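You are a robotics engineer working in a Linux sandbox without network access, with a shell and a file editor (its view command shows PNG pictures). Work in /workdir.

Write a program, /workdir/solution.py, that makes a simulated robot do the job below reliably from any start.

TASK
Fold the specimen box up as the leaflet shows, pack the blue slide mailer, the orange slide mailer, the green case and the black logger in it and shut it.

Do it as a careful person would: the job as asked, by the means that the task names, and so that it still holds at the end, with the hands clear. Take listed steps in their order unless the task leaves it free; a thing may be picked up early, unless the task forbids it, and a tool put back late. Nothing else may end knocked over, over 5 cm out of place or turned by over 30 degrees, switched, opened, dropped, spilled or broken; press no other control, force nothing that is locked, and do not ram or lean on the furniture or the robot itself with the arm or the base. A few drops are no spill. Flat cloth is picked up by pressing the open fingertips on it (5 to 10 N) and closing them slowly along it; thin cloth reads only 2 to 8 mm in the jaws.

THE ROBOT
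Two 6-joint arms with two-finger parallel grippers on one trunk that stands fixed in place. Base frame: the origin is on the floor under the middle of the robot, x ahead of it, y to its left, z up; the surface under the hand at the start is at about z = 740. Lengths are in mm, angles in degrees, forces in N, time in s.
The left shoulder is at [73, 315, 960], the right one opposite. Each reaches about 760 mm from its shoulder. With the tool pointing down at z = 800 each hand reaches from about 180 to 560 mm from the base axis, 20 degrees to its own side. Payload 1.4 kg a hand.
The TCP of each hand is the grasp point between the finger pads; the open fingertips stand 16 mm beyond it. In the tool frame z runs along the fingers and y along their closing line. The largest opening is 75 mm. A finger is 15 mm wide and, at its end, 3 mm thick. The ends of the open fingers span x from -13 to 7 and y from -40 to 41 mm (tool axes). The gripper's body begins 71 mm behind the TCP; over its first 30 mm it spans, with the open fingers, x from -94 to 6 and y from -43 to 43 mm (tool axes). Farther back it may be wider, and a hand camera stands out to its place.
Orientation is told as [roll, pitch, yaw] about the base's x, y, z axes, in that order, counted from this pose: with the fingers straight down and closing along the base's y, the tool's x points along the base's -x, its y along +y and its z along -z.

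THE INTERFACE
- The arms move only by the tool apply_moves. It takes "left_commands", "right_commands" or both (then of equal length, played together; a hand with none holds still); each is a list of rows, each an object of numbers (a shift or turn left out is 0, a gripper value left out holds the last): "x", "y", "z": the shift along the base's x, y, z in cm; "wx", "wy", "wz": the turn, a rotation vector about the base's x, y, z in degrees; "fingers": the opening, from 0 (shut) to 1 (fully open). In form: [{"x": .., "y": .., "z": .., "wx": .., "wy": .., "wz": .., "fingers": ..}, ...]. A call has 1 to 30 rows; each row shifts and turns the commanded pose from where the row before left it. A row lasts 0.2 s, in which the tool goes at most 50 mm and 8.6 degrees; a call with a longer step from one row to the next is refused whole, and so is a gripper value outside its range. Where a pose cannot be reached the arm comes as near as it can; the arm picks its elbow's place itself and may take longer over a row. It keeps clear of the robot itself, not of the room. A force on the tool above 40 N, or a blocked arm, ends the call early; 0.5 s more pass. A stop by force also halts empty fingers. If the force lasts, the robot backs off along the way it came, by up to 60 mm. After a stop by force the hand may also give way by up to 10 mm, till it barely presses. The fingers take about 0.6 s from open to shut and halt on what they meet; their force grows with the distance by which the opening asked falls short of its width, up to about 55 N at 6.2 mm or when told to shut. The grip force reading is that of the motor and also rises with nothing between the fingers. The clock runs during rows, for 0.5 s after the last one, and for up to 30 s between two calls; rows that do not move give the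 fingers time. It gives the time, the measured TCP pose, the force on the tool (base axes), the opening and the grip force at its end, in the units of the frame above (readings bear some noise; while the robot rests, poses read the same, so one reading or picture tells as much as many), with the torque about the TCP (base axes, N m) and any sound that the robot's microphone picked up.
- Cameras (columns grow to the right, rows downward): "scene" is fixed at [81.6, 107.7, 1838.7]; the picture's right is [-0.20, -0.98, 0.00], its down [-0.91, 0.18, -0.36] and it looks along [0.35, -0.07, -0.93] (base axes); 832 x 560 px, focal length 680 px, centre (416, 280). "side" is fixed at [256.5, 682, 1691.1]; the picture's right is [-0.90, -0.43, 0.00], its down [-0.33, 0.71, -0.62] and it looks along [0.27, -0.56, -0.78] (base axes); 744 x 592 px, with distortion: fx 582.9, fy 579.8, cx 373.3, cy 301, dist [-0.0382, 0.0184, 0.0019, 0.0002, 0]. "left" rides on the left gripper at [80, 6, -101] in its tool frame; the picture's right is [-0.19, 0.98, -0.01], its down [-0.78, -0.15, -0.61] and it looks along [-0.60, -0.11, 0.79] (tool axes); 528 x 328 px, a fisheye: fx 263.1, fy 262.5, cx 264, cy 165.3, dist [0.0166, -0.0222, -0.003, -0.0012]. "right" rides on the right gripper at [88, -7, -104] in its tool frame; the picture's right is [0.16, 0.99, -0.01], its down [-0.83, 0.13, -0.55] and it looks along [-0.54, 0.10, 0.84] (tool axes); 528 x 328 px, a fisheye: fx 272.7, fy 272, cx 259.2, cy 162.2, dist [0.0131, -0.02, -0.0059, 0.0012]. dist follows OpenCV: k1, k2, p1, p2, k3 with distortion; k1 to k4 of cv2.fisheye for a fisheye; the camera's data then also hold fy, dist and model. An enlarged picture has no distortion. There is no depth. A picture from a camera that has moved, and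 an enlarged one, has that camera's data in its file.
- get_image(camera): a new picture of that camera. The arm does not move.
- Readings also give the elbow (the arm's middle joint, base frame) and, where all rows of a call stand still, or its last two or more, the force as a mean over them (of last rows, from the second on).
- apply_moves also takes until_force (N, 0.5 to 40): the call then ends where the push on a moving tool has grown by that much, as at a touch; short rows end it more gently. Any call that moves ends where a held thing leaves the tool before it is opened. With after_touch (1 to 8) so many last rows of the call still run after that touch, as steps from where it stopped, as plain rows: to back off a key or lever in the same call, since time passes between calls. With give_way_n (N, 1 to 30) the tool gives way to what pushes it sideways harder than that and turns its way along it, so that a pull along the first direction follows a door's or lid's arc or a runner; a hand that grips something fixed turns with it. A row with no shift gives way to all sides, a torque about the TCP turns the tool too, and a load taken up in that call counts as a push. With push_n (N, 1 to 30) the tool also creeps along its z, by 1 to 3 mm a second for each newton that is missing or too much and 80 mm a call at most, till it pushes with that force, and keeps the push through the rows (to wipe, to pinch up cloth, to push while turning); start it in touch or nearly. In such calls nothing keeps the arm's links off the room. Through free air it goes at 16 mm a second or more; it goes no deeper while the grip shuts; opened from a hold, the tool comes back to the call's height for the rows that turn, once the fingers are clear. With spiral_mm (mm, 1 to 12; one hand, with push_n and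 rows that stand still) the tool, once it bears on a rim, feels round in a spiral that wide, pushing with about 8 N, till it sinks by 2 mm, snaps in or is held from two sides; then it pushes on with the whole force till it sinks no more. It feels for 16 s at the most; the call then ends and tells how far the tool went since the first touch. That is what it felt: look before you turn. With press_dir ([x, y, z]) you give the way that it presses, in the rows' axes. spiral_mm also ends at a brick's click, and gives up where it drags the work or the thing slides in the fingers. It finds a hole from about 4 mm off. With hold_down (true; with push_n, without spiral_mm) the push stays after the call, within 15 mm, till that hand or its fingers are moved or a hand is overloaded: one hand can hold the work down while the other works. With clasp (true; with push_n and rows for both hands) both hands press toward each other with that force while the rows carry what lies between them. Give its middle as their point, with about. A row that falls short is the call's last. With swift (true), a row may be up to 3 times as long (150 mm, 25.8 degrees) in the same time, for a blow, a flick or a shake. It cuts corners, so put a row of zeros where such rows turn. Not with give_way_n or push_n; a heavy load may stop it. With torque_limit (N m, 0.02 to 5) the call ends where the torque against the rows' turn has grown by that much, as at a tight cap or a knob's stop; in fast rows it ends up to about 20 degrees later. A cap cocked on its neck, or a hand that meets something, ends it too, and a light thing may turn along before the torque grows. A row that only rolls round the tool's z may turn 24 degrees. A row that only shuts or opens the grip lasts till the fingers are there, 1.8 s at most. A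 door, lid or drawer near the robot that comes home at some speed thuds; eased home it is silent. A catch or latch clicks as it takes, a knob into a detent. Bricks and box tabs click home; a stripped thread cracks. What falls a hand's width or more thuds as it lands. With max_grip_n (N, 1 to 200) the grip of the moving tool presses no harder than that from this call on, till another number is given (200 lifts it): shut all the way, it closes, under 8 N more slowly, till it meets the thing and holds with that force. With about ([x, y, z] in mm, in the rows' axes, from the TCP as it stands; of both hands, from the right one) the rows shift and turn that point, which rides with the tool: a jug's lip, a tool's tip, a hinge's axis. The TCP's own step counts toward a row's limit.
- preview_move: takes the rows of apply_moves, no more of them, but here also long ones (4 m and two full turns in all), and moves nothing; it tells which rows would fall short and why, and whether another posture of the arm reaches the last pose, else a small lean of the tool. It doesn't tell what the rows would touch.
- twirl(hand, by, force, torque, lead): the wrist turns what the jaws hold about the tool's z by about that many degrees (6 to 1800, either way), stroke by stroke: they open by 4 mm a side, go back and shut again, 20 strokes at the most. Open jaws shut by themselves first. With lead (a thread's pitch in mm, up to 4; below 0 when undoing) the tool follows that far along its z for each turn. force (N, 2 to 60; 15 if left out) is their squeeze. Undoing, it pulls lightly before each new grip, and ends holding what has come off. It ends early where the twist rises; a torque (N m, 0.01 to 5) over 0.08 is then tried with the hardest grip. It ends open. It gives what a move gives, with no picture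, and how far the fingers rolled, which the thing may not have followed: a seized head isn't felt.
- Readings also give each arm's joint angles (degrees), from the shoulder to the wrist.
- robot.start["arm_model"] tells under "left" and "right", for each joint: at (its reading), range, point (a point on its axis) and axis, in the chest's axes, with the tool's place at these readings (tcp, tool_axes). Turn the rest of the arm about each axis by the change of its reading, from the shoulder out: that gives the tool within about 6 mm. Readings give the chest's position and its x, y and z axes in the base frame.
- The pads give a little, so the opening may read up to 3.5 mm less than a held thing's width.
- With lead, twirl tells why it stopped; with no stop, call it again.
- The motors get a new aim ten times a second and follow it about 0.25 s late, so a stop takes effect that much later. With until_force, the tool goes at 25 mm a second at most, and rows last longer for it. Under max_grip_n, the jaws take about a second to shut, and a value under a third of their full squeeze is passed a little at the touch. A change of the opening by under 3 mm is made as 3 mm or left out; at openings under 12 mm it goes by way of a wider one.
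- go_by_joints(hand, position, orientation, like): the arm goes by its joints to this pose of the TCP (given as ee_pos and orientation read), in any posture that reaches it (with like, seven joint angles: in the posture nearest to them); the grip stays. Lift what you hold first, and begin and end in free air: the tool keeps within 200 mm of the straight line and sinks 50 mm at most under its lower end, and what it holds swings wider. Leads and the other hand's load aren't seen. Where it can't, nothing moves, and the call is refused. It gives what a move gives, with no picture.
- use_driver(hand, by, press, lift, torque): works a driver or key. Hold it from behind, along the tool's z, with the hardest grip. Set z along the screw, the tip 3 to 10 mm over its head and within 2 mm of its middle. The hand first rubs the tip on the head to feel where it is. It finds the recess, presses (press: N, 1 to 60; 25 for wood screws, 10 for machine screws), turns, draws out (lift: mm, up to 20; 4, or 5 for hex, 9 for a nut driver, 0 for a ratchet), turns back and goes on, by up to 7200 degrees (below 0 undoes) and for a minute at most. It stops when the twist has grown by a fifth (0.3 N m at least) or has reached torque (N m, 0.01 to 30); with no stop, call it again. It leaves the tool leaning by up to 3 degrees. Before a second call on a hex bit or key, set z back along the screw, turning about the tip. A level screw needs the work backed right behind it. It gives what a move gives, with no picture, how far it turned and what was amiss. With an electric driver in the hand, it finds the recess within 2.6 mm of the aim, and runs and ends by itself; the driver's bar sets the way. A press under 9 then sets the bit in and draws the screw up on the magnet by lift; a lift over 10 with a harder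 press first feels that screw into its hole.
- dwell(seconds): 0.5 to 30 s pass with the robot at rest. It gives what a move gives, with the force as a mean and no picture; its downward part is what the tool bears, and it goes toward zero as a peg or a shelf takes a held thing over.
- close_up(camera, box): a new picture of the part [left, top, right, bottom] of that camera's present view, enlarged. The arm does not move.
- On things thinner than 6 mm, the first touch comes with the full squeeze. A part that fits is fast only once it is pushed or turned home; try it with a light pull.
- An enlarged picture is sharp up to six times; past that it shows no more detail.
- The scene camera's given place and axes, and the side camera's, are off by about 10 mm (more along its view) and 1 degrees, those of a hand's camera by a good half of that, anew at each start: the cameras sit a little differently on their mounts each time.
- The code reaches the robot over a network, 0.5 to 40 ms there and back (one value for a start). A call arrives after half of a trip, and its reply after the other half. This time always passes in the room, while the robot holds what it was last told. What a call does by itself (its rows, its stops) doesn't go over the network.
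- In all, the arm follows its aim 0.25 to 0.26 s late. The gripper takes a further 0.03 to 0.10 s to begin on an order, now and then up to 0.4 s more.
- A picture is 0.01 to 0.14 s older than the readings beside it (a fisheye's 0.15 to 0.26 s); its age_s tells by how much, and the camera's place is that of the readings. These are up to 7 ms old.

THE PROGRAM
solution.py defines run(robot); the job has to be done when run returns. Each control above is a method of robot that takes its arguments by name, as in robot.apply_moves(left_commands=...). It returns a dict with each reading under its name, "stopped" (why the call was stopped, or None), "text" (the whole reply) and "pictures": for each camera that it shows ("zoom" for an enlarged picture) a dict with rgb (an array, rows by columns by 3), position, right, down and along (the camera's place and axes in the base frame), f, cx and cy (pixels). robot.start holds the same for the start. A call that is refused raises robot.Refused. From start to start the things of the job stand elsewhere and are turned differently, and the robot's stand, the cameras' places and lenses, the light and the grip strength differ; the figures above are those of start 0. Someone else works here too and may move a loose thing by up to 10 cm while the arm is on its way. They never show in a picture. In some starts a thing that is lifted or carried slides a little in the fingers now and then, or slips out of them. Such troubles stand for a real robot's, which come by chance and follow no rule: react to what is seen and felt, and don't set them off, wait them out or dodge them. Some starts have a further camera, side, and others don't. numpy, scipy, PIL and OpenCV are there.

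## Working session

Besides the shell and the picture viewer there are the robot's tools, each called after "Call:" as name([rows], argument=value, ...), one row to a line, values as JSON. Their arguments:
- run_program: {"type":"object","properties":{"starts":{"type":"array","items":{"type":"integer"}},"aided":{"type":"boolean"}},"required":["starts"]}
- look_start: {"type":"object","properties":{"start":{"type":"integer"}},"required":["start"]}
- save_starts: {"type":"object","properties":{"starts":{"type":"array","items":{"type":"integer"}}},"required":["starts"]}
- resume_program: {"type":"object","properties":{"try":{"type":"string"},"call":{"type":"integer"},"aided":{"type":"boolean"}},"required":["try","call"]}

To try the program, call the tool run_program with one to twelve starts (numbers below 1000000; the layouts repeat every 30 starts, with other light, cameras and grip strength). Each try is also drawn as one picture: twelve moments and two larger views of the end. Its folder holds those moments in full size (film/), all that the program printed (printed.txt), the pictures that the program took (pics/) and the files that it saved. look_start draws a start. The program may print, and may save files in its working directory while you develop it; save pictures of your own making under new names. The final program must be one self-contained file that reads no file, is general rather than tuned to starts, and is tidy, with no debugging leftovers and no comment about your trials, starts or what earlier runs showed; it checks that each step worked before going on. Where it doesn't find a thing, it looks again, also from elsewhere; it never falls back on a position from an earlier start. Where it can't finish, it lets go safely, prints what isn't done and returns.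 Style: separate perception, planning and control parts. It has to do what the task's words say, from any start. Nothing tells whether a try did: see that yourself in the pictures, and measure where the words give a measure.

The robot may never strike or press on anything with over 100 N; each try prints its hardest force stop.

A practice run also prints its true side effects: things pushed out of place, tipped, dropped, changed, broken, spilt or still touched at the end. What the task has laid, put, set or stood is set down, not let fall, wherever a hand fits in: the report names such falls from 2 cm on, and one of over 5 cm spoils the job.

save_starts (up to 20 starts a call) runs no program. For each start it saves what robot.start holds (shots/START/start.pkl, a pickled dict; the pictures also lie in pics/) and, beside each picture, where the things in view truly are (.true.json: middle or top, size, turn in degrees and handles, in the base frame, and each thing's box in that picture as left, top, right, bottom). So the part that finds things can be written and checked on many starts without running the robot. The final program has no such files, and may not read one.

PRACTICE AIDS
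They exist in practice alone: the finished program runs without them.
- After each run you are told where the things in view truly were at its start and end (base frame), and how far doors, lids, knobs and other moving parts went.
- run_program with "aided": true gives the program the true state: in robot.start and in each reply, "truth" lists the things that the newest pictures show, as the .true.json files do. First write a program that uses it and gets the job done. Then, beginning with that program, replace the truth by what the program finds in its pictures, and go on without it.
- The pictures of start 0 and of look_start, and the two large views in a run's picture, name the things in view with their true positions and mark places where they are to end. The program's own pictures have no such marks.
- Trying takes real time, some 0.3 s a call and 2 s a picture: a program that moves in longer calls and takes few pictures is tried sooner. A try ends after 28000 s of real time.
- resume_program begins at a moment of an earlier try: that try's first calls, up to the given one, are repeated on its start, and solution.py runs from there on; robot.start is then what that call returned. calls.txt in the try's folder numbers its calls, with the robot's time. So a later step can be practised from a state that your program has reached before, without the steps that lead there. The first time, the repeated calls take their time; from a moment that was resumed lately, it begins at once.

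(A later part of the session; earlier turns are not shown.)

```bash
cd /workdir; cat src/g_folding.py
```

```text
# ======================================================================================
# The job: folding
# ======================================================================================

WALL_MOMENT = 480                               # N mm, of a side wall that is folded till its ears lie on the blank
WALL_UP, EAR_IN, BACK_UP, WING_IN, FLAP_IN = 85, 78, 25, 82, 38    # the least angles that these creases must keep
LOCKED = {'near side': 89, 'far side': 89, 'near front ear': 90, 'far front ear': 90, 'front': 90, 'ridge': 83, 'inner': 96}


class Folder:
    """Folds the box. `lid` and `front` name the hands on those sides of it."""

    def __init__(self, hands, eyes):
        self.hands, self.arms, self.room, self.eyes = hands, hands.arms, hands.room, eyes
        self.home = working_pose(self.room)
        self.start = lifting_pose(self.room, self.home)
        self.lid, self.front = HANDS[::int(self.home.R[1, 1])]

    def angle(self, name):
        return self.room.box.angles[name]

    def pressing(self, hand, point, lean=25):
        """Fingertips on the card at a flat point, the hand leaning to its own end of the box."""
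        end = V if hand == self.lid else -V
        return self.room.box.aim(point + CARD * W, leaning(-W, end, lean), end)

    def is_placed(self):
        shift, turn = self.room.box.way_to(self.start)
        return abs(shift[0]) < 6 and abs(shift[1]) < 14 and abs(turn) < 3

    def drag(self):
        """Both hands press on the blank and slide it toward the working pose."""
        hands, box = self.hands, self.room.box
        ways = (on_the_way(box, *stroke, 8) for stroke in drag_strokes(self.room, box, self.start))
        for states in ways:
            spots = drag_spots(self.room, self.arms.models(), states)
            if spots:
                break
        else:
            raise Trouble('the hands cannot reach the blank')
        points = {hand: [state.point(spot) for state in states] for hand, spot in spots.items()}
        for hand, path in points.items():
            hands.travel(hand, touching(hand, path[0] + 45 * W), 0)
        self.arms.move({hand: [touching(hand, path[0] + 6 * W), touching(hand, path[0], -8 * W)]
                        + [touching(hand, b, 3.5 * unit(b - a) - 8 * W) for a, b in zip(path, path[1:])]
                        for hand, path in points.items()}, speed=60, rest=2)
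        self.eyes.note('dragged')
        self.arms.settle(*HANDS, most=3, tolerance=3)
        self.eyes.note('settled')
        self.arms.relax(*HANDS)
        self.arms.move({hand: [self.arms.where(hand)] for hand in HANDS})
        hands.lift_off(*HANDS)
        self.room.box = states[-1]
        hands.park(*HANDS)

    def fold_sides(self):
        """Does what is still missing of the two side walls."""
        hands = self.hands
        if self.angle('near side') < 25:
            self.raise_blank()
            self.lower_blank()
            self.crease_near_wall()
        elif self.angle('near side') < WALL_UP:
            self.hold_near_wall(0)
            self.crease_near_wall()
        if self.angle('far side') < WALL_UP:
            self.hold_near_wall(0)
            self.crease_far_wall()
        hands.park(*HANDS)

    def sides_are_up(self):
        return min(self.angle('near side'), self.angle('far side')) >= WALL_UP

    def hold_near_wall(self, v):
        if self.lid not in self.hands.grips:
            opening = 45 if self.angle('near side') > 75 else FULL_OPENING
            self.hands.pinch(self.lid, wall_grip('near side', 1, 22, v), self.room.box.folded({'near side': 87}), opening)

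    def raise_blank(self):
        """Holds the far side wall down and tips the rest up by its near edge, till the near wall can be pinched."""
        hands, box, hand = self.hands, self.room.box.folded({'far side': 0}), self.lid
        hands.press(self.front, self.pressing(self.front, vec(124, -3, 0), 44), 20)

        def opening_at(angle):
            return np.interp(angle, (25, 55), (FULL_OPENING, 30))

        def pad_at(angle, overlap=0.0, push=0.0, lift=0.0, gap=0.0):
            edge = box.tipped('far side', angle).point(NEAR_EDGE)
            lean = np.interp(angle, (5, 55), (24, 37))
            R = tool_axes(box.way(leaning(leaning(-W, -U, 6), V, lean)), box.way(V))
            at = TIP + vec(6, -np.sign(R[:, 1] @ box.way(U)) * opening_at(angle) / 2, 0)
            return Aim.of(edge + overlap * R[:, 2] - gap * box.way(U), R, at, box.way(vec(push, 0, lift)))

        def along_the_card(angle):
            across = np.interp(angle, (0, 10), (0.2, 1.0))
            return pad_at(angle, 0, 7 * cos(angle) + across * sin(angle), across * cos(angle) - 7 * sin(angle))

        meeting = [pad_at(0, -5, gap=9), pad_at(0, 1, 0, -2.5, gap=9), pad_at(0, 1, 2, -2.5), pad_at(0, 1, 7, -2)]
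        hands.travel(hand, pad_at(0, -50, gap=9), FULL_OPENING)
        if self.room.inside_edge(box.point(NEAR_EDGE)) > 0:
            # On the table only the finger's very end meets the card: a first, low lift leaves the edge standing off it.
            self.arms.move({hand: meeting}, speed=40)
            self.eyes.note('met')
            for part in np.split(steps(0, 30, 2), 3):
                self.arms.move({hand: [along_the_card(a) for a in part]}, speed=40)
                self.eyes.note('low lift')
            self.arms.wait(15)
            self.arms.move({hand: [along_the_card(a) for a in steps(30, 8, 3)] + [pad_at(8), pad_at(8, gap=9)]}, speed=60)
            self.eyes.note('let down')
        self.arms.move({hand: meeting}, speed=40)
        angles = np.r_[steps(0, 20, 2), steps(20, 59, 3)]
        path = [pad_at(a, np.interp(a, (25, 55), (1, 25)), np.interp(a, (10, 20, 30), (6, 4.5, 3.5)),
                       np.interp(a, (0, 10, 25, 45), (0, 1.3, 0.8, -1.2))) for a in angles]
        for part in (slice(0, 14), slice(14, 99)):
            self.arms.move({hand: path[part]}, {hand: opening_at(angles[part])})
            self.eyes.note('lift')
        shut = path[-1].shifted(-15 * box.way(U))
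        self.arms.move({hand: [path[-1].blend(shut, k) for k in steps(0, 1, 0.25)]}, {hand: 30 * steps(1, 0, 0.25)}, rest=3)
        if self.arms.width(hand) < 0.8:
            raise Trouble('the blank slipped off the finger')
        self.arms.wait(15)
        self.room.box, hands.grips[hand] = propped(box, self.arms.where(hand))
        self.eyes.note('pinched')

    def lower_blank(self):
        hands, box = self.hands, self.room.box
        tipped, bent = box.angles['far side'], box.angles['near side']
        rest = springs_back_to(tipped, 15)
        hands.carry([box.tipped('far side', a).folded({'near side': bent + tipped - a}) for a in steps(tipped, rest, 4)])
        hands.lift_off(self.front)
        hands.park(self.front)
        flat = box.tipped('far side', 0).folded({'far side': rest})
        hands.carry([flat.rolled(-a).folded({'near side': bent + tipped - a}) for a in steps(rest, 0, 4)])

    def overfold(self, hand, name):
        """Holds a side wall folded so far that it springs back to upright, and keeps the base from lifting meanwhile."""
        self.hands.fold({name: 149})
        box, aim = self.room.box, self.arms.aim(hand)
        crease = box.point(PANELS[name].hinge)
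        lever = 183 if name == 'near side' else min(183, self.room.inside_edge(crease))
        support = crease - lever * box.way(PANELS[name].out)
        self.arms.move({hand: [aim.pushing(-WALL_MOMENT / lever * W, (support - aim.p) @ aim.R)]})
        self.eyes.note('over')
        self.arms.wait(30)
        self.hands.fold({name: 89})
        self.centre()
        self.eyes.note(name)

    def crease_near_wall(self):
        self.centre(22)
        self.overfold(self.lid, 'near side')

    def centre(self, turn=0.0, x=None):
        """Slides the held box to the working pose, or to another distance; `turn` brings the lid toward the robot."""
        self.hands.slide(self.home.moved(0 if x is None else (x - self.home.t[0]) * U, turn * SIDE[self.lid] * W))

    def crease_far_wall(self):
        """While the wall lies low, the fingers only get at its rim; that raises it enough for a firm pinch."""
        def pinch(depth):
            self.eyes.see(*branch('near side'), 'far side')
            hands.pinch(self.front, wall_grip('far side', -1, 24, depth=depth), self.room.box.folded({'far side': 88}), standoff=40)
            self.eyes.note('far pinched')

        hands = self.hands
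        self.centre(x=WORK_X - 12)
        if self.angle('far side') < 38:
            pinch(20)
            self.arms.wait(8)
            hands.release(self.front, FULL_OPENING, 30)
            self.room.box = self.room.box.folded({'far side': springs_back_to(86, 8)})
        pinch(30)
        hands.park(self.lid)
        self.centre(x=WORK_X)
        self.overfold(self.front, 'far side')
        hands.release(self.front, standoff=42)

    def open_ears(self, end):
        return [name for name in (f'near {end} ear', f'far {end} ear') if self.angle(name) < EAR_IN]

    def fold_ears(self, end):
        hands = self.hands
        worker, holder, v = (self.front, self.lid, 200) if end == 'front' else (self.lid, self.front, -165)
        hands.press(holder, self.pressing(holder, v * V, 25), 10)
        for name in self.open_ears(end):
            self.eyes.see()
            pinched = self.room.box.folded({name: max(15, self.angle(name)), PANELS[name].parent: 87})
            hands.pinch(worker, ear_grip(name, 8), pinched, opening=65, standoff=35)
            hands.crease(name, 158, 14)
            hands.release(worker, 20, 35)
            self.eyes.note('ear done')
        hands.lift_off(holder)
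        hands.park(worker, holder)

    def fold_front(self):
        if self.angle('front') < 30:
            self.raise_front()
        clicks = self.arms.clicks
        self.roll_front()
        self.lock_front(clicks)

    def front_is_locked(self):
        return 'front' in self.eyes.locked

    def raise_front(self):
        """Lifts the front end by the near wall, so that the inner wall can be pinched, and stands the front up."""
        hands = self.hands
        self.hold_near_wall(35)
        self.centre()
        flat = self.room.box
        hands.carry([flat.tipped('back', a) for a in steps(0, 20, 4)])
        self.eyes.note('pitched')
        hands.pinch(self.front, Grip('inner', vec(15, -165, 0), V, -U), self.room.box.folded({'front': 28}))
        self.eyes.note('inner pinched')
        hands.carry([flat.tipped('back', a).folded({'front': 48 - a}) for a in steps(20, 0, 4)])
        hands.fold({'front': 90})
        self.eyes.note('front up')
        hands.crease('front', 90, 8)
        hands.release(self.front, 40, 45)
        hands.park(self.lid, self.front)
        self.eyes.see('front')

    def roll_front(self):
        """One finger rolls the inner wall over the ears while the other backs the front wall; then they squeeze."""
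        hands, hand = self.hands, self.front
        hands.press(self.lid, self.pressing(self.lid, 55 * V, 42), 20)
        box = self.room.box

        def straddle(front, rolled, gap=0.0, extra=0.0):
            ridge = min(0.82 * rolled, 97)
            state = box.folded({'front': front, 'ridge': ridge, 'inner': rolled - ridge})
            inward = state.way(W, 'inner')
            point = state.point(vec(0, np.interp(rolled, (0, 90), (-172, -180)), -CARD), 'inner') - gap * inward
            R = tool_axes(box.way(leaning(-W, -V, np.interp(rolled, (70, 140), (25, 2)))), box.way(-U))
            across = R[:, 1] @ box.way(V)
            backing = np.interp(rolled, (90, 115), (-89, -83))
            opening = 56 if rolled < 90 else (box.local(point)[1] - backing) / abs(across)
            at = TIP + np.sign(across) * (opening / 2 + np.interp(rolled, (60, 90), (3, 0))) * V
            push = np.interp(rolled, (0, 15, 90), (0 if gap else 1, 4, 6)) * inward
            if rolled > 75:
                push = box.way(vec(0, np.interp(rolled, (95, 115), (1.5, 3)), -np.interp(rolled, (95, 125), (6, 8)) - extra))
            return Aim.of(point, R, at, push), opening

        def play(moves):
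            self.arms.move({hand: [aim for aim, _ in moves]}, {hand: [opening for _, opening in moves]}, speed=50)

        rest = box.angles['front']
        behind = straddle(rest, 0, 18)[0]
        outside = behind.shifted(-35 * box.way(V))
        hands.travel(hand, outside.shifted(40 * W), 56)
        self.arms.move({hand: [outside, behind]})
        play([straddle(a, 0) for a in steps(rest, 90, 6)] + [straddle(90, a) for a in steps(0, 112, 7)])
        extra = 0.0
        for rolled in (124, 134, 144, 154):
            play([straddle(90, rolled, extra=extra)])
            extra += self.arms.insist(hand, -W, 10 - extra)
            self.eyes.note(f'rolling {extra}', box.point(-60 * V), 110)
        self.room.box = box = box.folded({'front': 90, 'ridge': 90, 'inner': 90})
        grip = Grip('front', vec(0, -81.55 - 12, 3.4), V, -U)
        start, opening = self.arms.aim(hand), self.arms.arm[hand].opening
        self.arms.move({hand: [start.blend(grip.on(box), k) for k in steps(0, 1, 0.15)]},
                       {hand: 10 + (opening - 10) * steps(1, 0, 0.15)})
        hands.grips[hand] = grip

    def lock_front(self, clicks):
        """Squeezes the double wall flat and leans the hand, so that its inner pad drives the tabs into the slots."""
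        hands, arms, hand, box = self.hands, self.arms, self.front, self.room.box
        grip = hands.grips[hand]._replace(point=vec(0, -81.55 - 15, 3.4))
        for attempt in range(4):
            arms.grip(hand, 0, rest=5, max_grip_n=200)
            if arms.width(hand) > 9.5:
                arms.wait(15)
            self.eyes.note('squeezed', box.point(-60 * V), 110)
            arms.grip(hand, 14, rest=3)
            arms.move({hand: [grip.on(box)]})
            arms.grip(hand, 0, rest=7, max_grip_n=22 + 5 * attempt)
            arms.move({hand: [grip._replace(along=leaning(V, W, lean)).on(box, -5 * W) for lean in (8, 15, 22)]}, turning=20, rest=3)
            self.eyes.note('leaned', box.point(-60 * V), 110)
            arms.move({hand: [grip.on(box)]})
            if arms.clicks > clicks:
                self.eyes.locked.update(LOCKED)
                self.room.box = box.folded(LOCKED)
                break
        arms.grip(hand, 45, max_grip_n=200)
        hands.release(hand, 45, 60)
        hands.lift_off(self.lid)
        hands.park(self.lid, hand)

    def raise_back(self):
        """Stands the tray on its back wall, which the table holds flat, and sets it down again with the lid raised."""
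        hands, hand = self.hands, self.lid
        hands.pinch(hand, Grip('front', FRONT_GRIP.point + 20 * U, leaning(V, -U, 15), -U), opening=45, standoff=45)
        self.centre()
        flat, grip = self.room.box, hands.grips[hand]

        def standing(angle, force):
            box = flat.moved(U * angle / 4).tipped('back', angle)
            aim = grip.on(box)
            return aim.pushing(-force * W, (box.point(125 * V, 'back') - aim.p) @ aim.R)

        rest = springs_back_to(90, 20)
        self.arms.move({hand: [standing(a, 0.12 * a) for a in steps(0, 88, 6)]})
        self.room.box = flat.tipped('back', 88)
        self.eyes.note('standing', flat.point(100 * V), 200)
        self.arms.wait(20)
        self.arms.move({hand: [standing(a, np.interp(a, (rest, 88), (0, 10))) for a in steps(88, 0, 6)]})
        self.room.box = flat.folded({'back': rest})
        hands.release(hand, 45, 55)
        hands.park(hand)
        self.eyes.note('lid raised', flat.point(100 * V), 200)

    def back_is_raised(self):
        return self.angle('back') > BACK_UP

    def hold_front_wall(self):
        if self.front not in self.hands.grips:
            self.hands.park(self.lid)
            self.hands.pinch(self.front, FRONT_GRIP, opening=42, standoff=40)

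    def crease_wing(self, side):
        """The holding hand turns the tray so that the other can follow the wing all the way."""
        hands, name = self.hands, side + ' wing'
        self.hold_front_wall()
        self.centre(*{'near': (5, WORK_X + 15), 'far': (24, WORK_X)}[side])
        self.eyes.see()
        hands.pinch(self.lid, wing_grip(name), self.room.box.folded({name: 50}), standoff=45)
        self.eyes.note('wing pinched', self.room.box.point(150 * V + 80 * W))
        hands.fold({name: 156})
        self.eyes.note('wing', self.room.box.point(150 * V + 80 * W))
        hands.crease(name, 156, 30)
        hands.release(self.lid, 30, 50)
        hands.park(self.lid)
        self.eyes.note('wing done', self.room.box.point(150 * V + 80 * W))

    def set_tray(self):
        """Leaves the tray square to the robot, with all of it on the table."""
        self.hold_front_wall()
        self.centre(x=self.home.t[0] + max(0, 98 - self.room.inside_edge(self.home.t)))
        self.hands.release(self.front, 35, 40)
        self.hands.park(self.front)

    def tray_is_set(self):
        shift, turn = self.room.box.way_to(self.home)
        return not self.hands.grips and self.room.inside_edge(self.room.box.t) > 80 and abs(shift[1]) < 30 and abs(turn) < 8

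    def crease_flap(self):
        """With the flap between the fingers, gives the lid's crease and the flap's their first bend."""
        hands = self.hands
        self.hold_front_wall()
        self.centre(-15, WORK_X + 20)
        self.eyes.see()
        box = self.room.box
        hands.pinch(self.lid, FLAP_GRIP, opening=60, standoff=40)
        for lid in (20, 45, 60, 75, 90):
            hands.fold(buckled(lid))
            self.arms.settle(self.lid, most=20, tolerance=5)
            self.eyes.note(f'lid {self.arms.arm[self.lid].extra.round()}', self.room.box.point(150 * V + 80 * W))
        self.arms.wait(10)
        for lid in (75, 60):
            hands.fold(buckled(lid))
            self.arms.settle(self.lid, most=20, tolerance=5)
        self.arms.relax(self.lid)
        back, lid = box.angles['back'], springs_back_to(90, 10)
        hands.fold({'back': back + 10, 'lid': lid})
        self.eyes.note('eased', self.room.box.point(150 * V + 80 * W))
        hands.fold({'back': back - 12, 'lid': lid - 10, 'flap': 20})
        hands.fold({'flap': 92})
        self.eyes.note('flap', self.room.box.point(150 * V + 80 * W))
        hands.fold({'back': back - 4, 'lid': lid - 2, 'flap': springs_back_to(92)})
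        hands.release(self.lid, 30, 60)
        hands.park(self.lid)
        self.set_tray()
        self.eyes.note('flap done', self.room.box.point(150 * V + 80 * W))

    def lower_lid(self):
        """One hand stops the tray; the other pushes the back wall up with one finger and the lid over with the other."""
        hands, arms, hand = self.hands, self.arms, self.lid
        hands.park(*HANDS)
        self.eyes.see('back', 'lid', 'flap')
        box = self.room.box
        steady = box.aim(vec(0, -85, 42), leaning(-W, -V, 50), -U)
        hands.travel(self.front, steady.backed(40), 0)
        arms.move({self.front: [steady]}, speed=50)
        back, lid = box.angles['back'], box.angles['lid']
        start, opening = behind_lid(box, 12, 0)
        hands.travel(hand, start.backed(70), opening)
        arms.move({hand: [start.backed(10)]}, speed=70)
        stages = np.array([(back, lid, 12, 0), (89, lid, 12, 4), (89, lid + 4, 62, 4), (89, 66, 62, 2)])
        for a, b in zip(stages, stages[1:]):
            states = a + (b - a) * steps(0, 1, 0.2)[:, None]
            moves = [behind_lid(box.folded({'back': back, 'lid': lid}), *rest) for back, lid, *rest in states]
            arms.move({hand: [aim for aim, _ in moves], self.front: [steady.pushing(-V * aim.force) for aim, _ in moves]},
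                      {hand: [opening for _, opening in moves]}, speed=40)
            arms.squeeze(self.front, box.way(V), 0.4, 8)
            self.room.box = box.folded({'back': b[0], 'lid': b[1]})
            self.eyes.note(f'lowering {arms.arm[hand].extra.round(1)}', box.point(80 * W))
        arms.relax(*HANDS)
        arms.move({hand: [behind_lid(box.folded({'back': 87, 'lid': 68}), 62, 0.5, 3.5)[0]], self.front: [steady]})
        arms.move({self.front: [steady.shifted(box.way(vec(0, -50, 10)))]})

    def tuck_flap(self):
        """A finger pushes the flap's edge in and dips behind the front wall, where it guides the flap like a shoehorn."""
        hands, arms, hand = self.hands, self.arms, self.front
        self.eyes.see('back', 'lid', 'flap')
        box = self.room.box
        edge = box.local(box.point(328 * V, 'flap'))
        R = tool_axes(box.way(leaning(-W, -V, 14)), box.way(-U))
        inner_tip = TIP + np.sign(R[:, 1] @ box.way(V)) * 12 * V

        def guide(v, height, push=0.0):
            return Aim.of(box.point(vec(0, v, height)), R, inner_tip, push * box.way(V))

        def both(aim, lid):
            behind, opening = behind_lid(box.folded({'back': 87, 'lid': lid}), 62, aim.force @ box.way(V) + 0.5, 3.5)
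            arms.move({hand: [aim], self.lid: [behind]}, {self.lid: [opening]}, speed=30)

        low = edge[2] - 18
        hands.travel(hand, guide(edge[1] - 35, low), 24)
        both(guide(edge[1] - 2, low), 68)
        both(guide(-82, (low + 60) / 2 - 5, 2.5), 68)
        arms.squeeze(hand, box.way(V), 0.2, 9, 3)
        self.eyes.note(f'pushing {arms.arm[hand].extra.round(1)}', box.point(60 * W))
        both(guide(-67, 60, 3), 69)
        slid = arms.squeeze(hand, box.way(V), 0.25, 9)
        self.eyes.note(f'flap in {arms.arm[hand].extra.round(1)}', box.point(60 * W))
        both(guide(-67, 40, 3), 76)
        self.eyes.note('dipped', box.point(60 * W))
        arms.relax(*HANDS)
        self.room.box = box = box.moved(slid * box.way(V)).folded({'back': 86, 'lid': 77, 'flap': 100})
        both(guide(-71, 40), 76)
        arms.move({self.lid: [arms.aim(self.lid).backed(60).shifted(30 * W)]})
        self.eyes.note('alone', box.point(60 * W))
        self.press_lid()
        arms.move({hand: [guide(-70, 40, 2).shifted(-30 * R[:, 2]), guide(-90, 100)]}, speed=30)
        self.eyes.note('free', box.point(60 * W))
        hands.park(hand)
        arms.wait(20)
        hands.lift_off(self.lid, height=70)
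        hands.park(self.lid)
        arms.wait(10)

    def press_lid(self):
        def on_lid(angle, force=0.0):
            point = box.folded({'lid': angle}).point(vec(0, 237, -CARD), 'lid')
            return Aim.of(point, tool_axes(box.way(leaning(-W, V, 50)), box.way(V)), TIP + 6 * U, -force * W)

        arms, box = self.arms, self.room.box
        self.hands.travel(self.lid, on_lid(77).shifted(40 * W), 0)
        arms.move({self.lid: [on_lid(77), on_lid(88, 4)]}, speed=30)
        extra = arms.insist(self.lid, -W, 16, 4)
        self.room.box = box.folded({'back': 88, 'lid': 93, 'flap': 88})
        self.eyes.note(f'pressed {extra:.0f}', box.point(60 * W))

    def shut(self):
        self.lower_lid()
        self.tuck_flap()

    def is_shut(self):
        return self.angle('back') + self.angle('lid') > 174
```

```bash
cd /workdir; cat src/b2_table.py src/d2_plans.py src/f2_hands.py
```

```text
# ======================================================================================
# Perception: the table and the loose things on it
# ======================================================================================

ITEM_SIZES = {'blue slide mailer': vec(84, 30, 18), 'orange slide mailer': vec(84, 30, 18),
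              'green case': vec(49, 36, 18), 'black logger': vec(56, 33, 17)}
TRAY_SHADE = 0.4                                # log ratio of the tray's floor to a middling grey
LEAFLET_HALF, LEAFLET_LEAN = vec(110, 212, 155), 25


def ramp(values, low, high):
    return np.clip((values - low) / (high - low), 0, 1).astype(np.float32)


def commonest_colour(view, points):
    if len(points) < 20:
        return None
    colours = np.log(view.colours(points[None])[0] + 15)
    alike = np.abs(colours[::5, None] - colours).max(-1) < 0.1
    return np.median(colours[alike[alike.sum(1).argmax()]], axis=0)


class TopView:
    """A picture laid on a level plane. Its colours are told as log ratios to the table's."""

    def __init__(self, view, table, middle, half, cell):
        rows, columns = (np.arange(-h, h + 0.1, cell) for h in half)
        self.points = middle + np.stack(np.broadcast_arrays(rows[:, None], columns, 0.0), -1)
        self.cell, self.seen = cell, view.sees(self.points)
        self.set_tone(np.log(view.colours(self.points) + 15) - table)

    def set_tone(self, tone):
        self.tone, self.white = tone, ramp(tone.min(-1), 0.1, 0.4) * self.seen
        self.bare = ramp(np.abs(tone.mean(-1) + 0.03), 0.42, 0.26) * ramp(np.ptp(tone, axis=-1), 0.2, 0.1) * self.seen

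    def at(self, values, points):
        cells = (points - self.points[0, 0]) / self.cell
        return map_coordinates(values.astype(np.float32), [cells[..., 0], cells[..., 1]], order=1)

    def coloured_like(self, name):
        red, green, blue = np.moveaxis(self.tone, -1, 0)
        return self.seen * {'blue': ramp(blue - red, 0.2, 0.6) * ramp(green - red, 0, 0.15) * ramp(blue - green, -0.1, 0.1),
                            'orange': ramp(red - blue, 0.4, 0.8) * ramp(red - green, 0.25, 0.45),
                            'green': ramp(green - np.maximum(red, blue), 0.06, 0.25),
                            'black': ramp(self.tone.max(-1), -0.1, -0.4)}[name.split()[0]]


def spot_item(top, name, where):
    """The likeliest rough pose of an item, whose top is a coloured rim round a white label, and how well it matches (1: fully)."""
    size, colour = ITEM_SIZES[name], top.coloured_like(name)
    span = np.arange(-int(66 / top.cell), int(66 / top.cell) + 1) * top.cell

    def mean(values, mask):
        return cv2.filter2D(values, -1, (mask / mask.sum()).astype(np.float32), borderType=cv2.BORDER_CONSTANT)

    def best_at(yaw):
        along, across = span[:, None] * cos(yaw) + span * sin(yaw), span * cos(yaw) - span[:, None] * sin(yaw)
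        beyond = np.maximum(np.abs(along) - size[0] / 2, np.abs(across) - size[1] / 2)
        label = (np.abs(along) < 0.34 * size[0]) & (np.abs(across) < 0.36 * size[1])
        match = where * (mean(colour - others, (beyond < 0) & ~label) * (0.5 + mean(inside, label))
                         - 1.5 * mean(colour, np.abs(beyond - 19) < 4))
        return Block(top.points.reshape(-1, 3)[match.argmax()] - size[2] / 2 * W, size / 2, rot(yaw * W)), match.max()

    inside = np.maximum(top.white, 0.2 * colour)
    others = sum(top.coloured_like(other) for other in ITEM_SIZES if other != name and 'black' not in other)
    return max(map(best_at, range(0, 180, 15)), key=lambda found: found[1])


def outline_item(view, table, name, near):
    """The cuboid whose outline is that of the item's colour near a point of its top; None if it is not seen whole."""
    size, top = ITEM_SIZES[name], TopView(view, table, near, (75, 75), 0.75)
    around, brightest = np.linalg.norm(top.points - near, axis=-1) < 30, top.tone.max(-1)
    colour = brightest < 0.62 * np.percentile(brightest[around], 4) if 'black' in name else top.coloured_like(name) > 0.4
    _, whites, stats, _ = cv2.connectedComponentsWithStats((top.white > 0.3).astype(np.uint8))
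    thing = colour | (whites > 0) & (stats[whites, cv2.CC_STAT_AREA] * top.cell ** 2 < size[0] * size[1])
    patches = cv2.connectedComponents(cv2.dilate(thing.astype(np.uint8), np.ones((5, 5))))[1] * thing
    patch = patches == 1 + np.bincount(patches[around], minlength=2)[1:].argmax()
    if patch.sum() < 200 or not top.seen[cv2.dilate(patch.astype(np.uint8), np.ones((5, 5))) > 0].all():
        return None
    points, ray = top.points[patch], near - view.t
    foot = size[2] * ray / ray[2] * vec(1, 1, 0)        # where the item's foot appears, from its top
    options = []
    for yaw in range(0, 90, 2):
        R = rot(yaw * W)
        low, high = np.percentile(points @ R, (0.5, 99.5), axis=0) - (np.minimum(foot @ R, 0), np.maximum(foot @ R, 0))
        length, width = (high - low)[:2]
        options.append((length * width + np.abs(foot @ R) @ (width, length, 0), yaw, length, width, R @ (low + high) / 2))
    _, yaw, length, width, middle = min(options)
    if width > length:
        yaw, length, width = yaw + 90, width, length
    if not (-15 < length - size[0] < 12 and size[2] - 5 < width < size[1] + 10):
        return None
    return Block(middle - size[2] / 2 * W, vec(max(length, size[0]), width, size[2]) / 2, rot(yaw * W))


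def find_item(view, table, name, around, half, allowed=None):
    """Looks for an item that lies within a rectangle round a point of its floor; None if it is not found."""
    top = TopView(view, table, around + ITEM_SIZES[name][2] * W, np.add(half, 66), 2.5)
    rough, match = spot_item(top, name, True if allowed is None else allowed(top.points))
    return outline_item(view, table, name, rough.middle + rough.half[2] * W) if match > 0.3 else None


def spot_in_tray(view, name, box):
    """Like `spot_item` in the tray, where the light is uneven and the items may touch."""
    top = TopView(view, 0, box.point((CARD + ITEM_SIZES[name][2]) * W), (160, 160), 2.0)
    floor = (np.abs(box.local(top.points)[..., :2]) < (76, 64)).all(-1) & top.seen
    if floor.sum() < 1000:
        return None, 0.0
    tone = top.tone - cv2.morphologyEx(top.tone.mean(-1), cv2.MORPH_CLOSE, np.ones((11, 11)))[..., None]
    top.set_tone(tone - np.median(tone[floor], axis=0) + TRAY_SHADE)
    return spot_item(top, name, floor)


def find_table_edge(top, box):
    """A point on the table's near edge, and the level direction from it onto the table."""
    usable = top.seen & (box.distances(top.points) > 8)
    tone = cv2.blur(top.tone, (5, 3))
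    change = np.roll(tone, -3, 0) - np.roll(tone, 3, 0)
    step = ramp(np.abs(change).max(-1) + 2 * np.ptp(change, axis=-1), 0.05, 0.3) * np.roll(usable, 3, 0) * np.roll(usable, -3, 0)
    step *= np.roll(top.bare, -5, 0) * ramp(np.ptp(np.roll(tone, -5, 0), axis=-1), 0.15, 0.03)
    lines, ys = grid((150, 3), (15, 0.5)) + (290, 0), np.arange(-500, 700, 10.0)
    xs = lines[:, :1] - np.tan(np.radians(lines[:, 1:])) * ys
    x, turn = lines[top.at(step, np.stack(np.broadcast_arrays(xs, ys, 0.0), -1)).sum(1).argmax()]
    return vec(x, 0, top.points[0, 0, 2]), rot(turn * W) @ U


def find_leaflet(top, box):
    """The space behind the leaflet's foot, a straight border between the table and a bright face; None if there is none."""
    face = ramp(cv2.dilate(top.tone.mean(-1), np.ones((3, 3))), 0.15, 0.35) * top.seen * (box.distances(top.points) > 5)
    step = (np.roll(face, -3, 0) + np.roll(face, -12, 0)) * np.roll(1 - face, 3, 0) * np.roll(1 - face, 12, 0) * top.seen / 2
    step = cv2.dilate(step.astype(np.float32), np.ones((3, 1)))
    middles = top.points[::2, ::5][top.points[::2, ::5, 0] > 480]
    best, most = None, 0.3
    for (turn,) in grid((36, 1.5)):
        R = rot(turn * W)
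        match = top.at(step, middles[:, None] + np.linspace(-1, 1, 22)[:, None] * (LEAFLET_HALF[1] - 8) * R[:, 1]).mean(1)
        if match.max() > most:
            foot, R = middles[match > match.max() - 0.02].mean(0), R @ rot(LEAFLET_LEAN * V)
            best, most = Block(foot + R @ (LEAFLET_HALF * (1, 0, 1)), LEAFLET_HALF, R), match.max()
    return best
# ======================================================================================
# Planning: looking, dragging the blank, moving the items
# ======================================================================================

# Way of the lean, lean, way of the camera, height, and how much nearer than the middle of the picture the hand is.
OUTLOOKS = [(0, 5, 0, 170, 60), (0, 15, 45, 65, 0), (0, 25, 90, 80, 0), (0, 50, 95, 150, 0), (-70, 35, 20, 70, 40),
            (-60, 30, -70, 70, 40), (0, 25, -80, 70, 0), (0, 50, -95, 150, 0), (60, 50, -50, 130, 60),
            (60, 25, -40, 65, 100), (70, 40, 0, 70, 0), (50, 25, 50, 65, 120)]
# Where each item goes in the box: u, v and the turn of its length from u.
BERTHS = {'green case': (-47, 32, 0), 'black logger': (-47, -25, 90),
          'blue slide mailer': (29, 33, 0), 'orange slide mailer': (26, -22, 0)}
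WORK_X = 395                                    # how far ahead both hands reach all of the box best
Transfer = namedtuple('Transfer', 'hand pick put width opening place')
Pull = namedtuple('Pull', 'hand pick place')


def fits(model, aim, opening, room, things=(), gap=3.0):
    """Whether an arm can stand at an aim, clear of the robot, the table and these things."""
    q, reach = model.inverse(aim)
    if reach < 5:
        return False
    posture = Posture(model.forward(q), opening)
    return (posture.gap_to_level(room.table, fingers=False) > 10 and posture.gap_to(PLATE, False) > 26
            and all(posture.gap_to(thing) > gap for thing in things))


def outlooks(model, room):
    """Widely different poses from which a hand's camera sees the flat blank."""
    target, side = room.box.point(34 * V), SIDE[model.hand]
    inward = unit((shoulder(model.hand) - target) * vec(1, 1, 0))
    for way, lean, camera, height, nearer in OUTLOOKS:
        R = tool_axes(leaning(-W, rot(-side * way * W) @ inward, lean), rot(-side * camera * W) @ inward)
        sight = R @ vec(-0.57, 0, 0.82)
        for shift in sorted(range(-175, 101, 25), key=abs):
            x, y, _ = target + (nearer + shift) * inward - min(height / max(-sight[2], 0.1), 130) * sight
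            aim = Aim.of(vec(min(x, 470), y, room.table + height), R)
            if fits(model, aim.shifted(-30 * W), FULL_OPENING, room) and fits(model, aim, FULL_OPENING, room, room.blocks.values(), 30):
                yield aim
                break


def working_pose(room):
    """Where the box is folded: across the robot's front, with the lid to the side that it is nearer to."""
    side = np.sign(room.box.R[1, 1]) or 1.0
    home = Box(np.diag([1.0, side, 1.0]), vec(WORK_X, 0, room.table + CARD))
    short = vec(25, 38, 25) - room.inside_edge(home.point(np.outer((-165, 0, 200), V)))
    return home.moved(max(0, *short) * U)


def lifting_pose(room, home):
    """Where the blank's near edge is lifted: clearly past the table's edge, or with room for a finger on the table."""
    inside = room.inside_edge(home.point(NEAR_EDGE))
    return home.moved((min(-12 - inside, 0) if inside < 8 else max(24 - inside, 0)) * U)


def on_the_way(box, shift, turn, count=4):
    return [box.moved(k * shift, k * turn * W) for k in np.linspace(0, 1, count + 1)]


def drag_strokes(room, box, goal):
    """Shifts and turns that bring the blank nearer to a pose, keeping it on the table and off the leaflet; the best first."""
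    def margins(state):
        leaflet = room.blocks.get('leaflet')
        gap = np.inf if leaflet is None else min(leaflet.distances(state.all_corners()).min(), state.distances(leaflet.skin()).min())
        return np.minimum(vec(gap, room.inside_edge(state.point(55 * V))), (12, 28))

    def left(stroke):
        return np.hypot(np.linalg.norm(shift - stroke[0]), 4 * (turn - stroke[1]))

    shift, turn = box.way_to(goal)
    stride = shift * min(1, 110 / (np.linalg.norm(shift) + 1e-9))
    strokes = [(stride * (x, y, 0) + aside * U, t * np.clip(turn, -28, 28))
               for x in (1, 0.5, 0) for y in (1, 0) for t in (1, 0.5, 0) for aside in (0, -30, 30)]
    safe = [stroke for stroke in sorted(strokes, key=left) if left(stroke) < left((0, 0)) - 3
            and all((margins(state) > margins(box) - 2).all() for state in on_the_way(box, *stroke, 2)[1:])]
    return safe + strokes[:1]


def drag_spots(room, models, states):
    """For each hand, a flat point at which it can press on the blank all along these states; None if there are none."""
    spots = [vec(u, v, CARD) for u in (-60, 10, 70, 115) for v in (-160, -110, -40, 40, 110, 200, 260) if u < 90 or abs(v) < 120]
    options = {}
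    for hand, model in models.items():
        paths = ((spot, [touching(hand, state.point(spot)) for state in states[::len(states) - 1]]) for spot in spots)
        options[hand] = [(spot, [Posture(model.forward(model.inverse(aim)[0]), 0) for aim in path]) for spot, path in paths
                         if all(room.inside_edge(aim.point()) > 22 and aim.R[2, 2] < -cos(38)
                                and fits(model, aim, 0, room, room.blocks.values(), 8) for aim in path)]

    def awkwardness(pair):
        a, b = pair[0][0], pair[1][0]
        return abs(np.linalg.norm(a - b) - 310) + 0.5 * np.linalg.norm((a + b) / 2 - 45 * V) + 0.2 * (abs(a[0]) + abs(b[0]))

    for pair in sorted(((a, b) for a in options['left'] for b in options['right']), key=awkwardness):
        if all(a.gap_to_arm(b) > 35 for a, b in zip(pair[0][1], pair[1][1])):
            return {hand: spot for hand, (spot, _) in zip(HANDS, pair)}
    return None


def swept_space(room, home):
    """All that the blank and the hands take up of the table on the way to the working pose and at work."""
    box, swept = room.box, [Block(home.point(vec(0, 50, 0)), vec(165, 280, 20), home.R)]
    for _ in range(8):
        swept += on_the_way(box, *drag_strokes(room, box, home)[0])[1:]
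        box, (shift, turn) = swept[-1], swept[-1].way_to(home)
        if np.linalg.norm(shift) < 10 and abs(turn) < 3:
            break
    return swept + on_the_way(home, 0 * U, 24 * home.R[1, 1])


def parking_places(room, name, swept, bare):
    """Poses for an item on the bare table, out of the way and in easy reach; the nearest first."""
    item = room.blocks[name]
    points = bare + item.half[2] * W
    outward = (points - np.where(points[:, 1:2] > 0, shoulder('left'), shoulder('right'))) * vec(1, 1, 0)
    reach = np.linalg.norm(outward, axis=1)
    clear = np.min([thing.distances(points) - 78 for thing in swept] + [room.inside_edge(points) - 60, 600 - reach]
                   + [block.distances(points) - 65 for other, block in room.blocks.items() if other != name], axis=0)
    cost = np.linalg.norm(points - item.middle, axis=1) + 3 * np.maximum(np.abs(reach - 400) - 70, 0)
    return [Block(points[k], item.half, rot((heading(outward[k]) + turn) * W))
            for k in np.argsort(np.where(clear > 0, cost, np.inf))[:min(90, (clear > 0).sum()):3] for turn in (0, 90)]


def clear_of_walls(box, item):
    """How far an item in the box is from where the wings and the flap come down, and from the back."""
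    u, v, _ = box.local(item.skin()).T
    return vec(81 - np.abs(u).max(), v.min() + 60, 73 - v.max())


def berths(room, name):
    """Poses for an item in the box, clear of the walls and of what is in it; its own berth first."""
    def cost(place):
        gaps = [*clear_of_walls(room.box, place), *(place.gap(block) for other, block in room.blocks.items() if other != name)]
        return np.linalg.norm(place.middle - own) + 40 * abs(place.R[:, 0] @ crosswise) + 30 * np.maximum(5 - np.array(gaps), 0).sum()

    half, (u, v, turn) = room.blocks[name].half, BERTHS[name]
    own, yaw = room.box.point(vec(u, v, CARD + half[2])), heading(room.box.way(U)) + turn
    crosswise = rot(yaw * W)[:, 1]
    shifts = [shift for shift in grid((120, 6), (90, 6), (0, 1)) if abs(u + shift[0]) < 60 and abs(v + shift[1]) < 50]
    return sorted((Block(own + room.box.way(shift), half, rot((yaw + more) * W)) for shift in shifts for more in (0, 90)), key=cost)[:40]


def item_grips(item):
    """Aims that have an item between the pads, with its width there; the most upright first."""
    for lean in (0, 12, -12, 22, -22, 30, 37):
        for length, width in ((0, 1), (1, 0)):
            for way in (item.R[:, length], -item.R[:, length]):
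                if 2 * item.half[width] < FULL_OPENING - 13:
                    aim = Aim.of(item.middle + 3 * W, tool_axes(leaning(-W, way, lean), way), vec(-3, 0, 9))
                    lowest = min(aim.point(TIP + x * U)[2] for x in (-6, 6))
                    yield aim.shifted((item.middle[2] - item.half[2] + 3.5 - lowest) * W), 2 * item.half[width]


def plan_transfer(room, models, name, places):
    """A hand and a grip that take an item to the first of these places that they can; None if there are none."""
    def can(hand, aim, opening, gap):
        return (fits(models[hand], aim, opening, room, things, gap) and fits(models[hand], aim.shifted(4 * W), opening, room, [room.box], 2)
                and fits(models[hand], aim.shifted(75 * W), opening, room, things + [room.box]))

    item, things = room.blocks[name], [block for other, block in room.blocks.items() if other != name]
    hands = sorted(HANDS, key=lambda hand: np.linalg.norm(item.middle - shoulder(hand)))
    picks = []
    for aim, width in item_grips(item):
        for hand in hands:
            openings = (min(width + spare, FULL_OPENING) for spare in (28, 18, 10))
            picks += [(hand, aim, width, opening) for opening in openings if can(hand, aim, opening, 3)][:1]
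    for place in places:
        for hand, aim, width, opening in picks:
            for R in (place.R @ item.R.T, place.R @ rot(180 * W) @ item.R.T):
                put = aim._replace(p=place.middle + R @ (aim.p - item.middle), R=R @ aim.R)
                if can(hand, put, width + 8, 0):
                    return Transfer(hand, aim, put, width, opening, place)
    return None


def plan_pull(room, models, name):
    """A hand, and its fingertips' way, to drag an item that is too far off to be gripped; None if there is none."""
    item, things = room.blocks[name], [room.box] + [block for other, block in room.blocks.items() if other != name]
    hand = min(HANDS, key=lambda hand: np.linalg.norm(item.middle - shoulder(hand)))
    inward = (shoulder(hand) - item.middle) * vec(1, 1, 0)
    most = np.clip(np.linalg.norm(inward) - 450, 60, 200)
    pulls = sorted(((share * most, turn) for share in (1, 0.7, 0.45, 0.25) for (turn,) in grid((60, 15))), key=lambda p: -p[0] * cos(p[1]))
    for length, turn in pulls:
        states = [item._replace(middle=item.middle + k * rot(turn * W) @ unit(inward)) for k in np.r_[0, steps(0, length, 15)]]
        points = [state.middle + item.half[2] * W for state in states]
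        gaps = np.array([[thing.distances(state.skin()).min() for thing in things] + [room.inside_edge(state.skin()).min()] for state in states])
        if (gaps > np.minimum(gaps[0] - 2, 16)).all() and all(fits(models[hand], touching(hand, p), 0, room, things) for p in points):
            return Pull(hand, touching(hand, points[0]), states[-1])
    return None


def adapted(plan, old, new):
    """The plan for an item that is found a little off its expected pose; None if it is far off."""
    turn = wrap(2 * (heading(new.R[:, 0]) - heading(old.R[:, 0]))) / 2
    if np.linalg.norm(new.middle - old.middle) > 10 or abs(turn) > 10:
        return None
    R = rot(turn * W) if isinstance(plan, Transfer) else np.eye(3)
    return plan._replace(pick=plan.pick._replace(p=new.middle + R @ (plan.pick.p - old.middle), R=R @ plan.pick.R))
class Hands:
    """The basic acts of the two hands on the box."""

    def __init__(self, arms, room):
        self.arms, self.room = arms, room
        self.grips = {}                         # hand: its grip on the box

    def travel(self, hand, aim, opening=None):
        """Through free air to an aim."""
        arm, other = self.arms.arm[hand], self.arms.arm[HANDS[hand == 'left']].posture()
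        opening = arm.opening if opening is None else opening
        goal, reach = arm.model.inverse(aim)
        if np.abs(goal - arm.q).max() < 0.05 and opening == arm.opening:
            return
        path = free_path(arm.model, arm.q, goal, lambda q: self.room.gaps(arm.posture(q, max(opening, arm.opening)), other)) if reach >= 0 else None
        if path is None:
            raise Trouble(f'the {hand} hand has no way to {aim.point().round()}')
        self.arms.relax(hand)
        self.arms.move({hand: [arm.model.aim(q) for q in path]}, {hand: opening}, speed=140 if len(arm.load) else 220, turning=45)

    def park(self, *hands, wide=False):
        for hand in hands:
            if hand in self.grips:
                self.release(hand)
            self.travel(hand, parked(hand, wide), FULL_OPENING)

    def let_go(self):
        """Takes all force off, opens the fingers and withdraws both hands."""
        arms = self.arms
        for hand in HANDS:
            arms.relax(hand)
            opening = min(max(arms.arm[hand].opening, arms.width(hand) + 24), FULL_OPENING)
            for act in (lambda: arms.move({hand: [arms.where(hand)]}, speed=50),
                        lambda: arms.grip(hand, opening if arms.width(hand) > 1 else 0, max_grip_n=200)):
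                with suppress(Trouble):
                    act()
            arms.arm[hand].load = np.zeros((0, 3))
        self.grips.clear()
        for hand in HANDS:
            with suppress(Trouble):
                if arms.arm[hand].posture().gap_to(self.room.box) < 15:
                    arms.move({hand: [arms.aim(hand).backed(40)]}, speed=60)
        for hand in 2 * HANDS:
            with suppress(Trouble):
                self.park(hand)

    def press(self, hand, aim, force):
        """Sets the shut fingertips down and presses."""
        self.travel(hand, aim.shifted(45 * W), 0)
        self.arms.move({hand: [aim.shifted(6 * W), aim.pushing(-force * W)]}, speed=60)

    def lift_off(self, *hands, height=50):
        self.arms.relax(*hands)
        eased = {hand: self.arms.aim(hand).pushing(0 * W) for hand in hands}
        self.arms.move({hand: [aim, aim.shifted(height * W)] for hand, aim in eased.items()})

    def pinch(self, hand, grip, folded=None, opening=FULL_OPENING, standoff=50):
        """Takes a panel between the fingers. With `folded`, shutting them also brings the box to that state."""
        box = self.room.box
        folded = box if folded is None else folded
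        aim = grip.on(folded)
        across, panel = aim.R[:, 1], PANELS[grip.panel]
        outward = PANELS[panel.parent].out if grip.panel.endswith(' ear') else panel.out
        edge = grip.point + ((panel.outline @ outward[:2]).max() - grip.point @ outward) * outward
        swing = box.point(edge, grip.panel) - folded.point(edge, grip.panel)
        room = max(opening / 2 - 11, 0)
        around = aim.shifted(swing - np.clip(swing @ across, -room, room) * across)
        self.travel(hand, around.backed(standoff), opening)
        self.arms.move({hand: [around]}, speed=70)
        self.arms.move({hand: [around.blend(aim, k) for k in steps(0, 1, 0.2)]}, {hand: opening * steps(1, 0, 0.2)}, rest=4)
        if self.arms.width(hand) < 0.8:
            raise Trouble(f'the {hand} hand missed the {grip.panel}')
        dragged = (self.arms.where(hand).point() - aim.point()) @ folded.frame(grip.panel)[0]
        self.grips[hand], self.room.box = grip._replace(point=grip.point + dragged * vec(1, 1, 0)), folded

    def carry(self, boxes, **pace):
        """Brings the box through these states with the hands that hold it."""
        self.arms.move({hand: [grip.on(box) for box in boxes] for hand, grip in self.grips.items()}, **pace)
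        self.room.box = boxes[-1]

    def slide(self, pose):
        """Slides the held box over the table."""
        self.carry(on_the_way(self.room.box, *self.room.box.way_to(pose), 5)[1:], speed=70)

    def fold(self, angles):
        """Turns creases to these angles by a pinched panel."""
        box = self.room.box
        turns = {name: angle - box.angles[name] for name, angle in angles.items()}
        parts = steps(0, 1, 6 / max(6, *map(abs, turns.values())))
        self.carry([box.folded({name: box.angles[name] + k * turn for name, turn in turns.items()}) for k in parts])

    def crease(self, name, angle, seconds):
        """Holds a pinched panel folded too far, so that it keeps the fold, and eases it back."""
        self.fold({name: angle})
        self.arms.wait(seconds)
        self.fold({name: springs_back_to(angle, seconds)})

    def release(self, hand, opening=30, standoff=55):
        del self.grips[hand]
        self.arms.grip(hand, opening, rest=3)
        self.arms.move({hand: [self.arms.aim(hand).backed(standoff)]})
```

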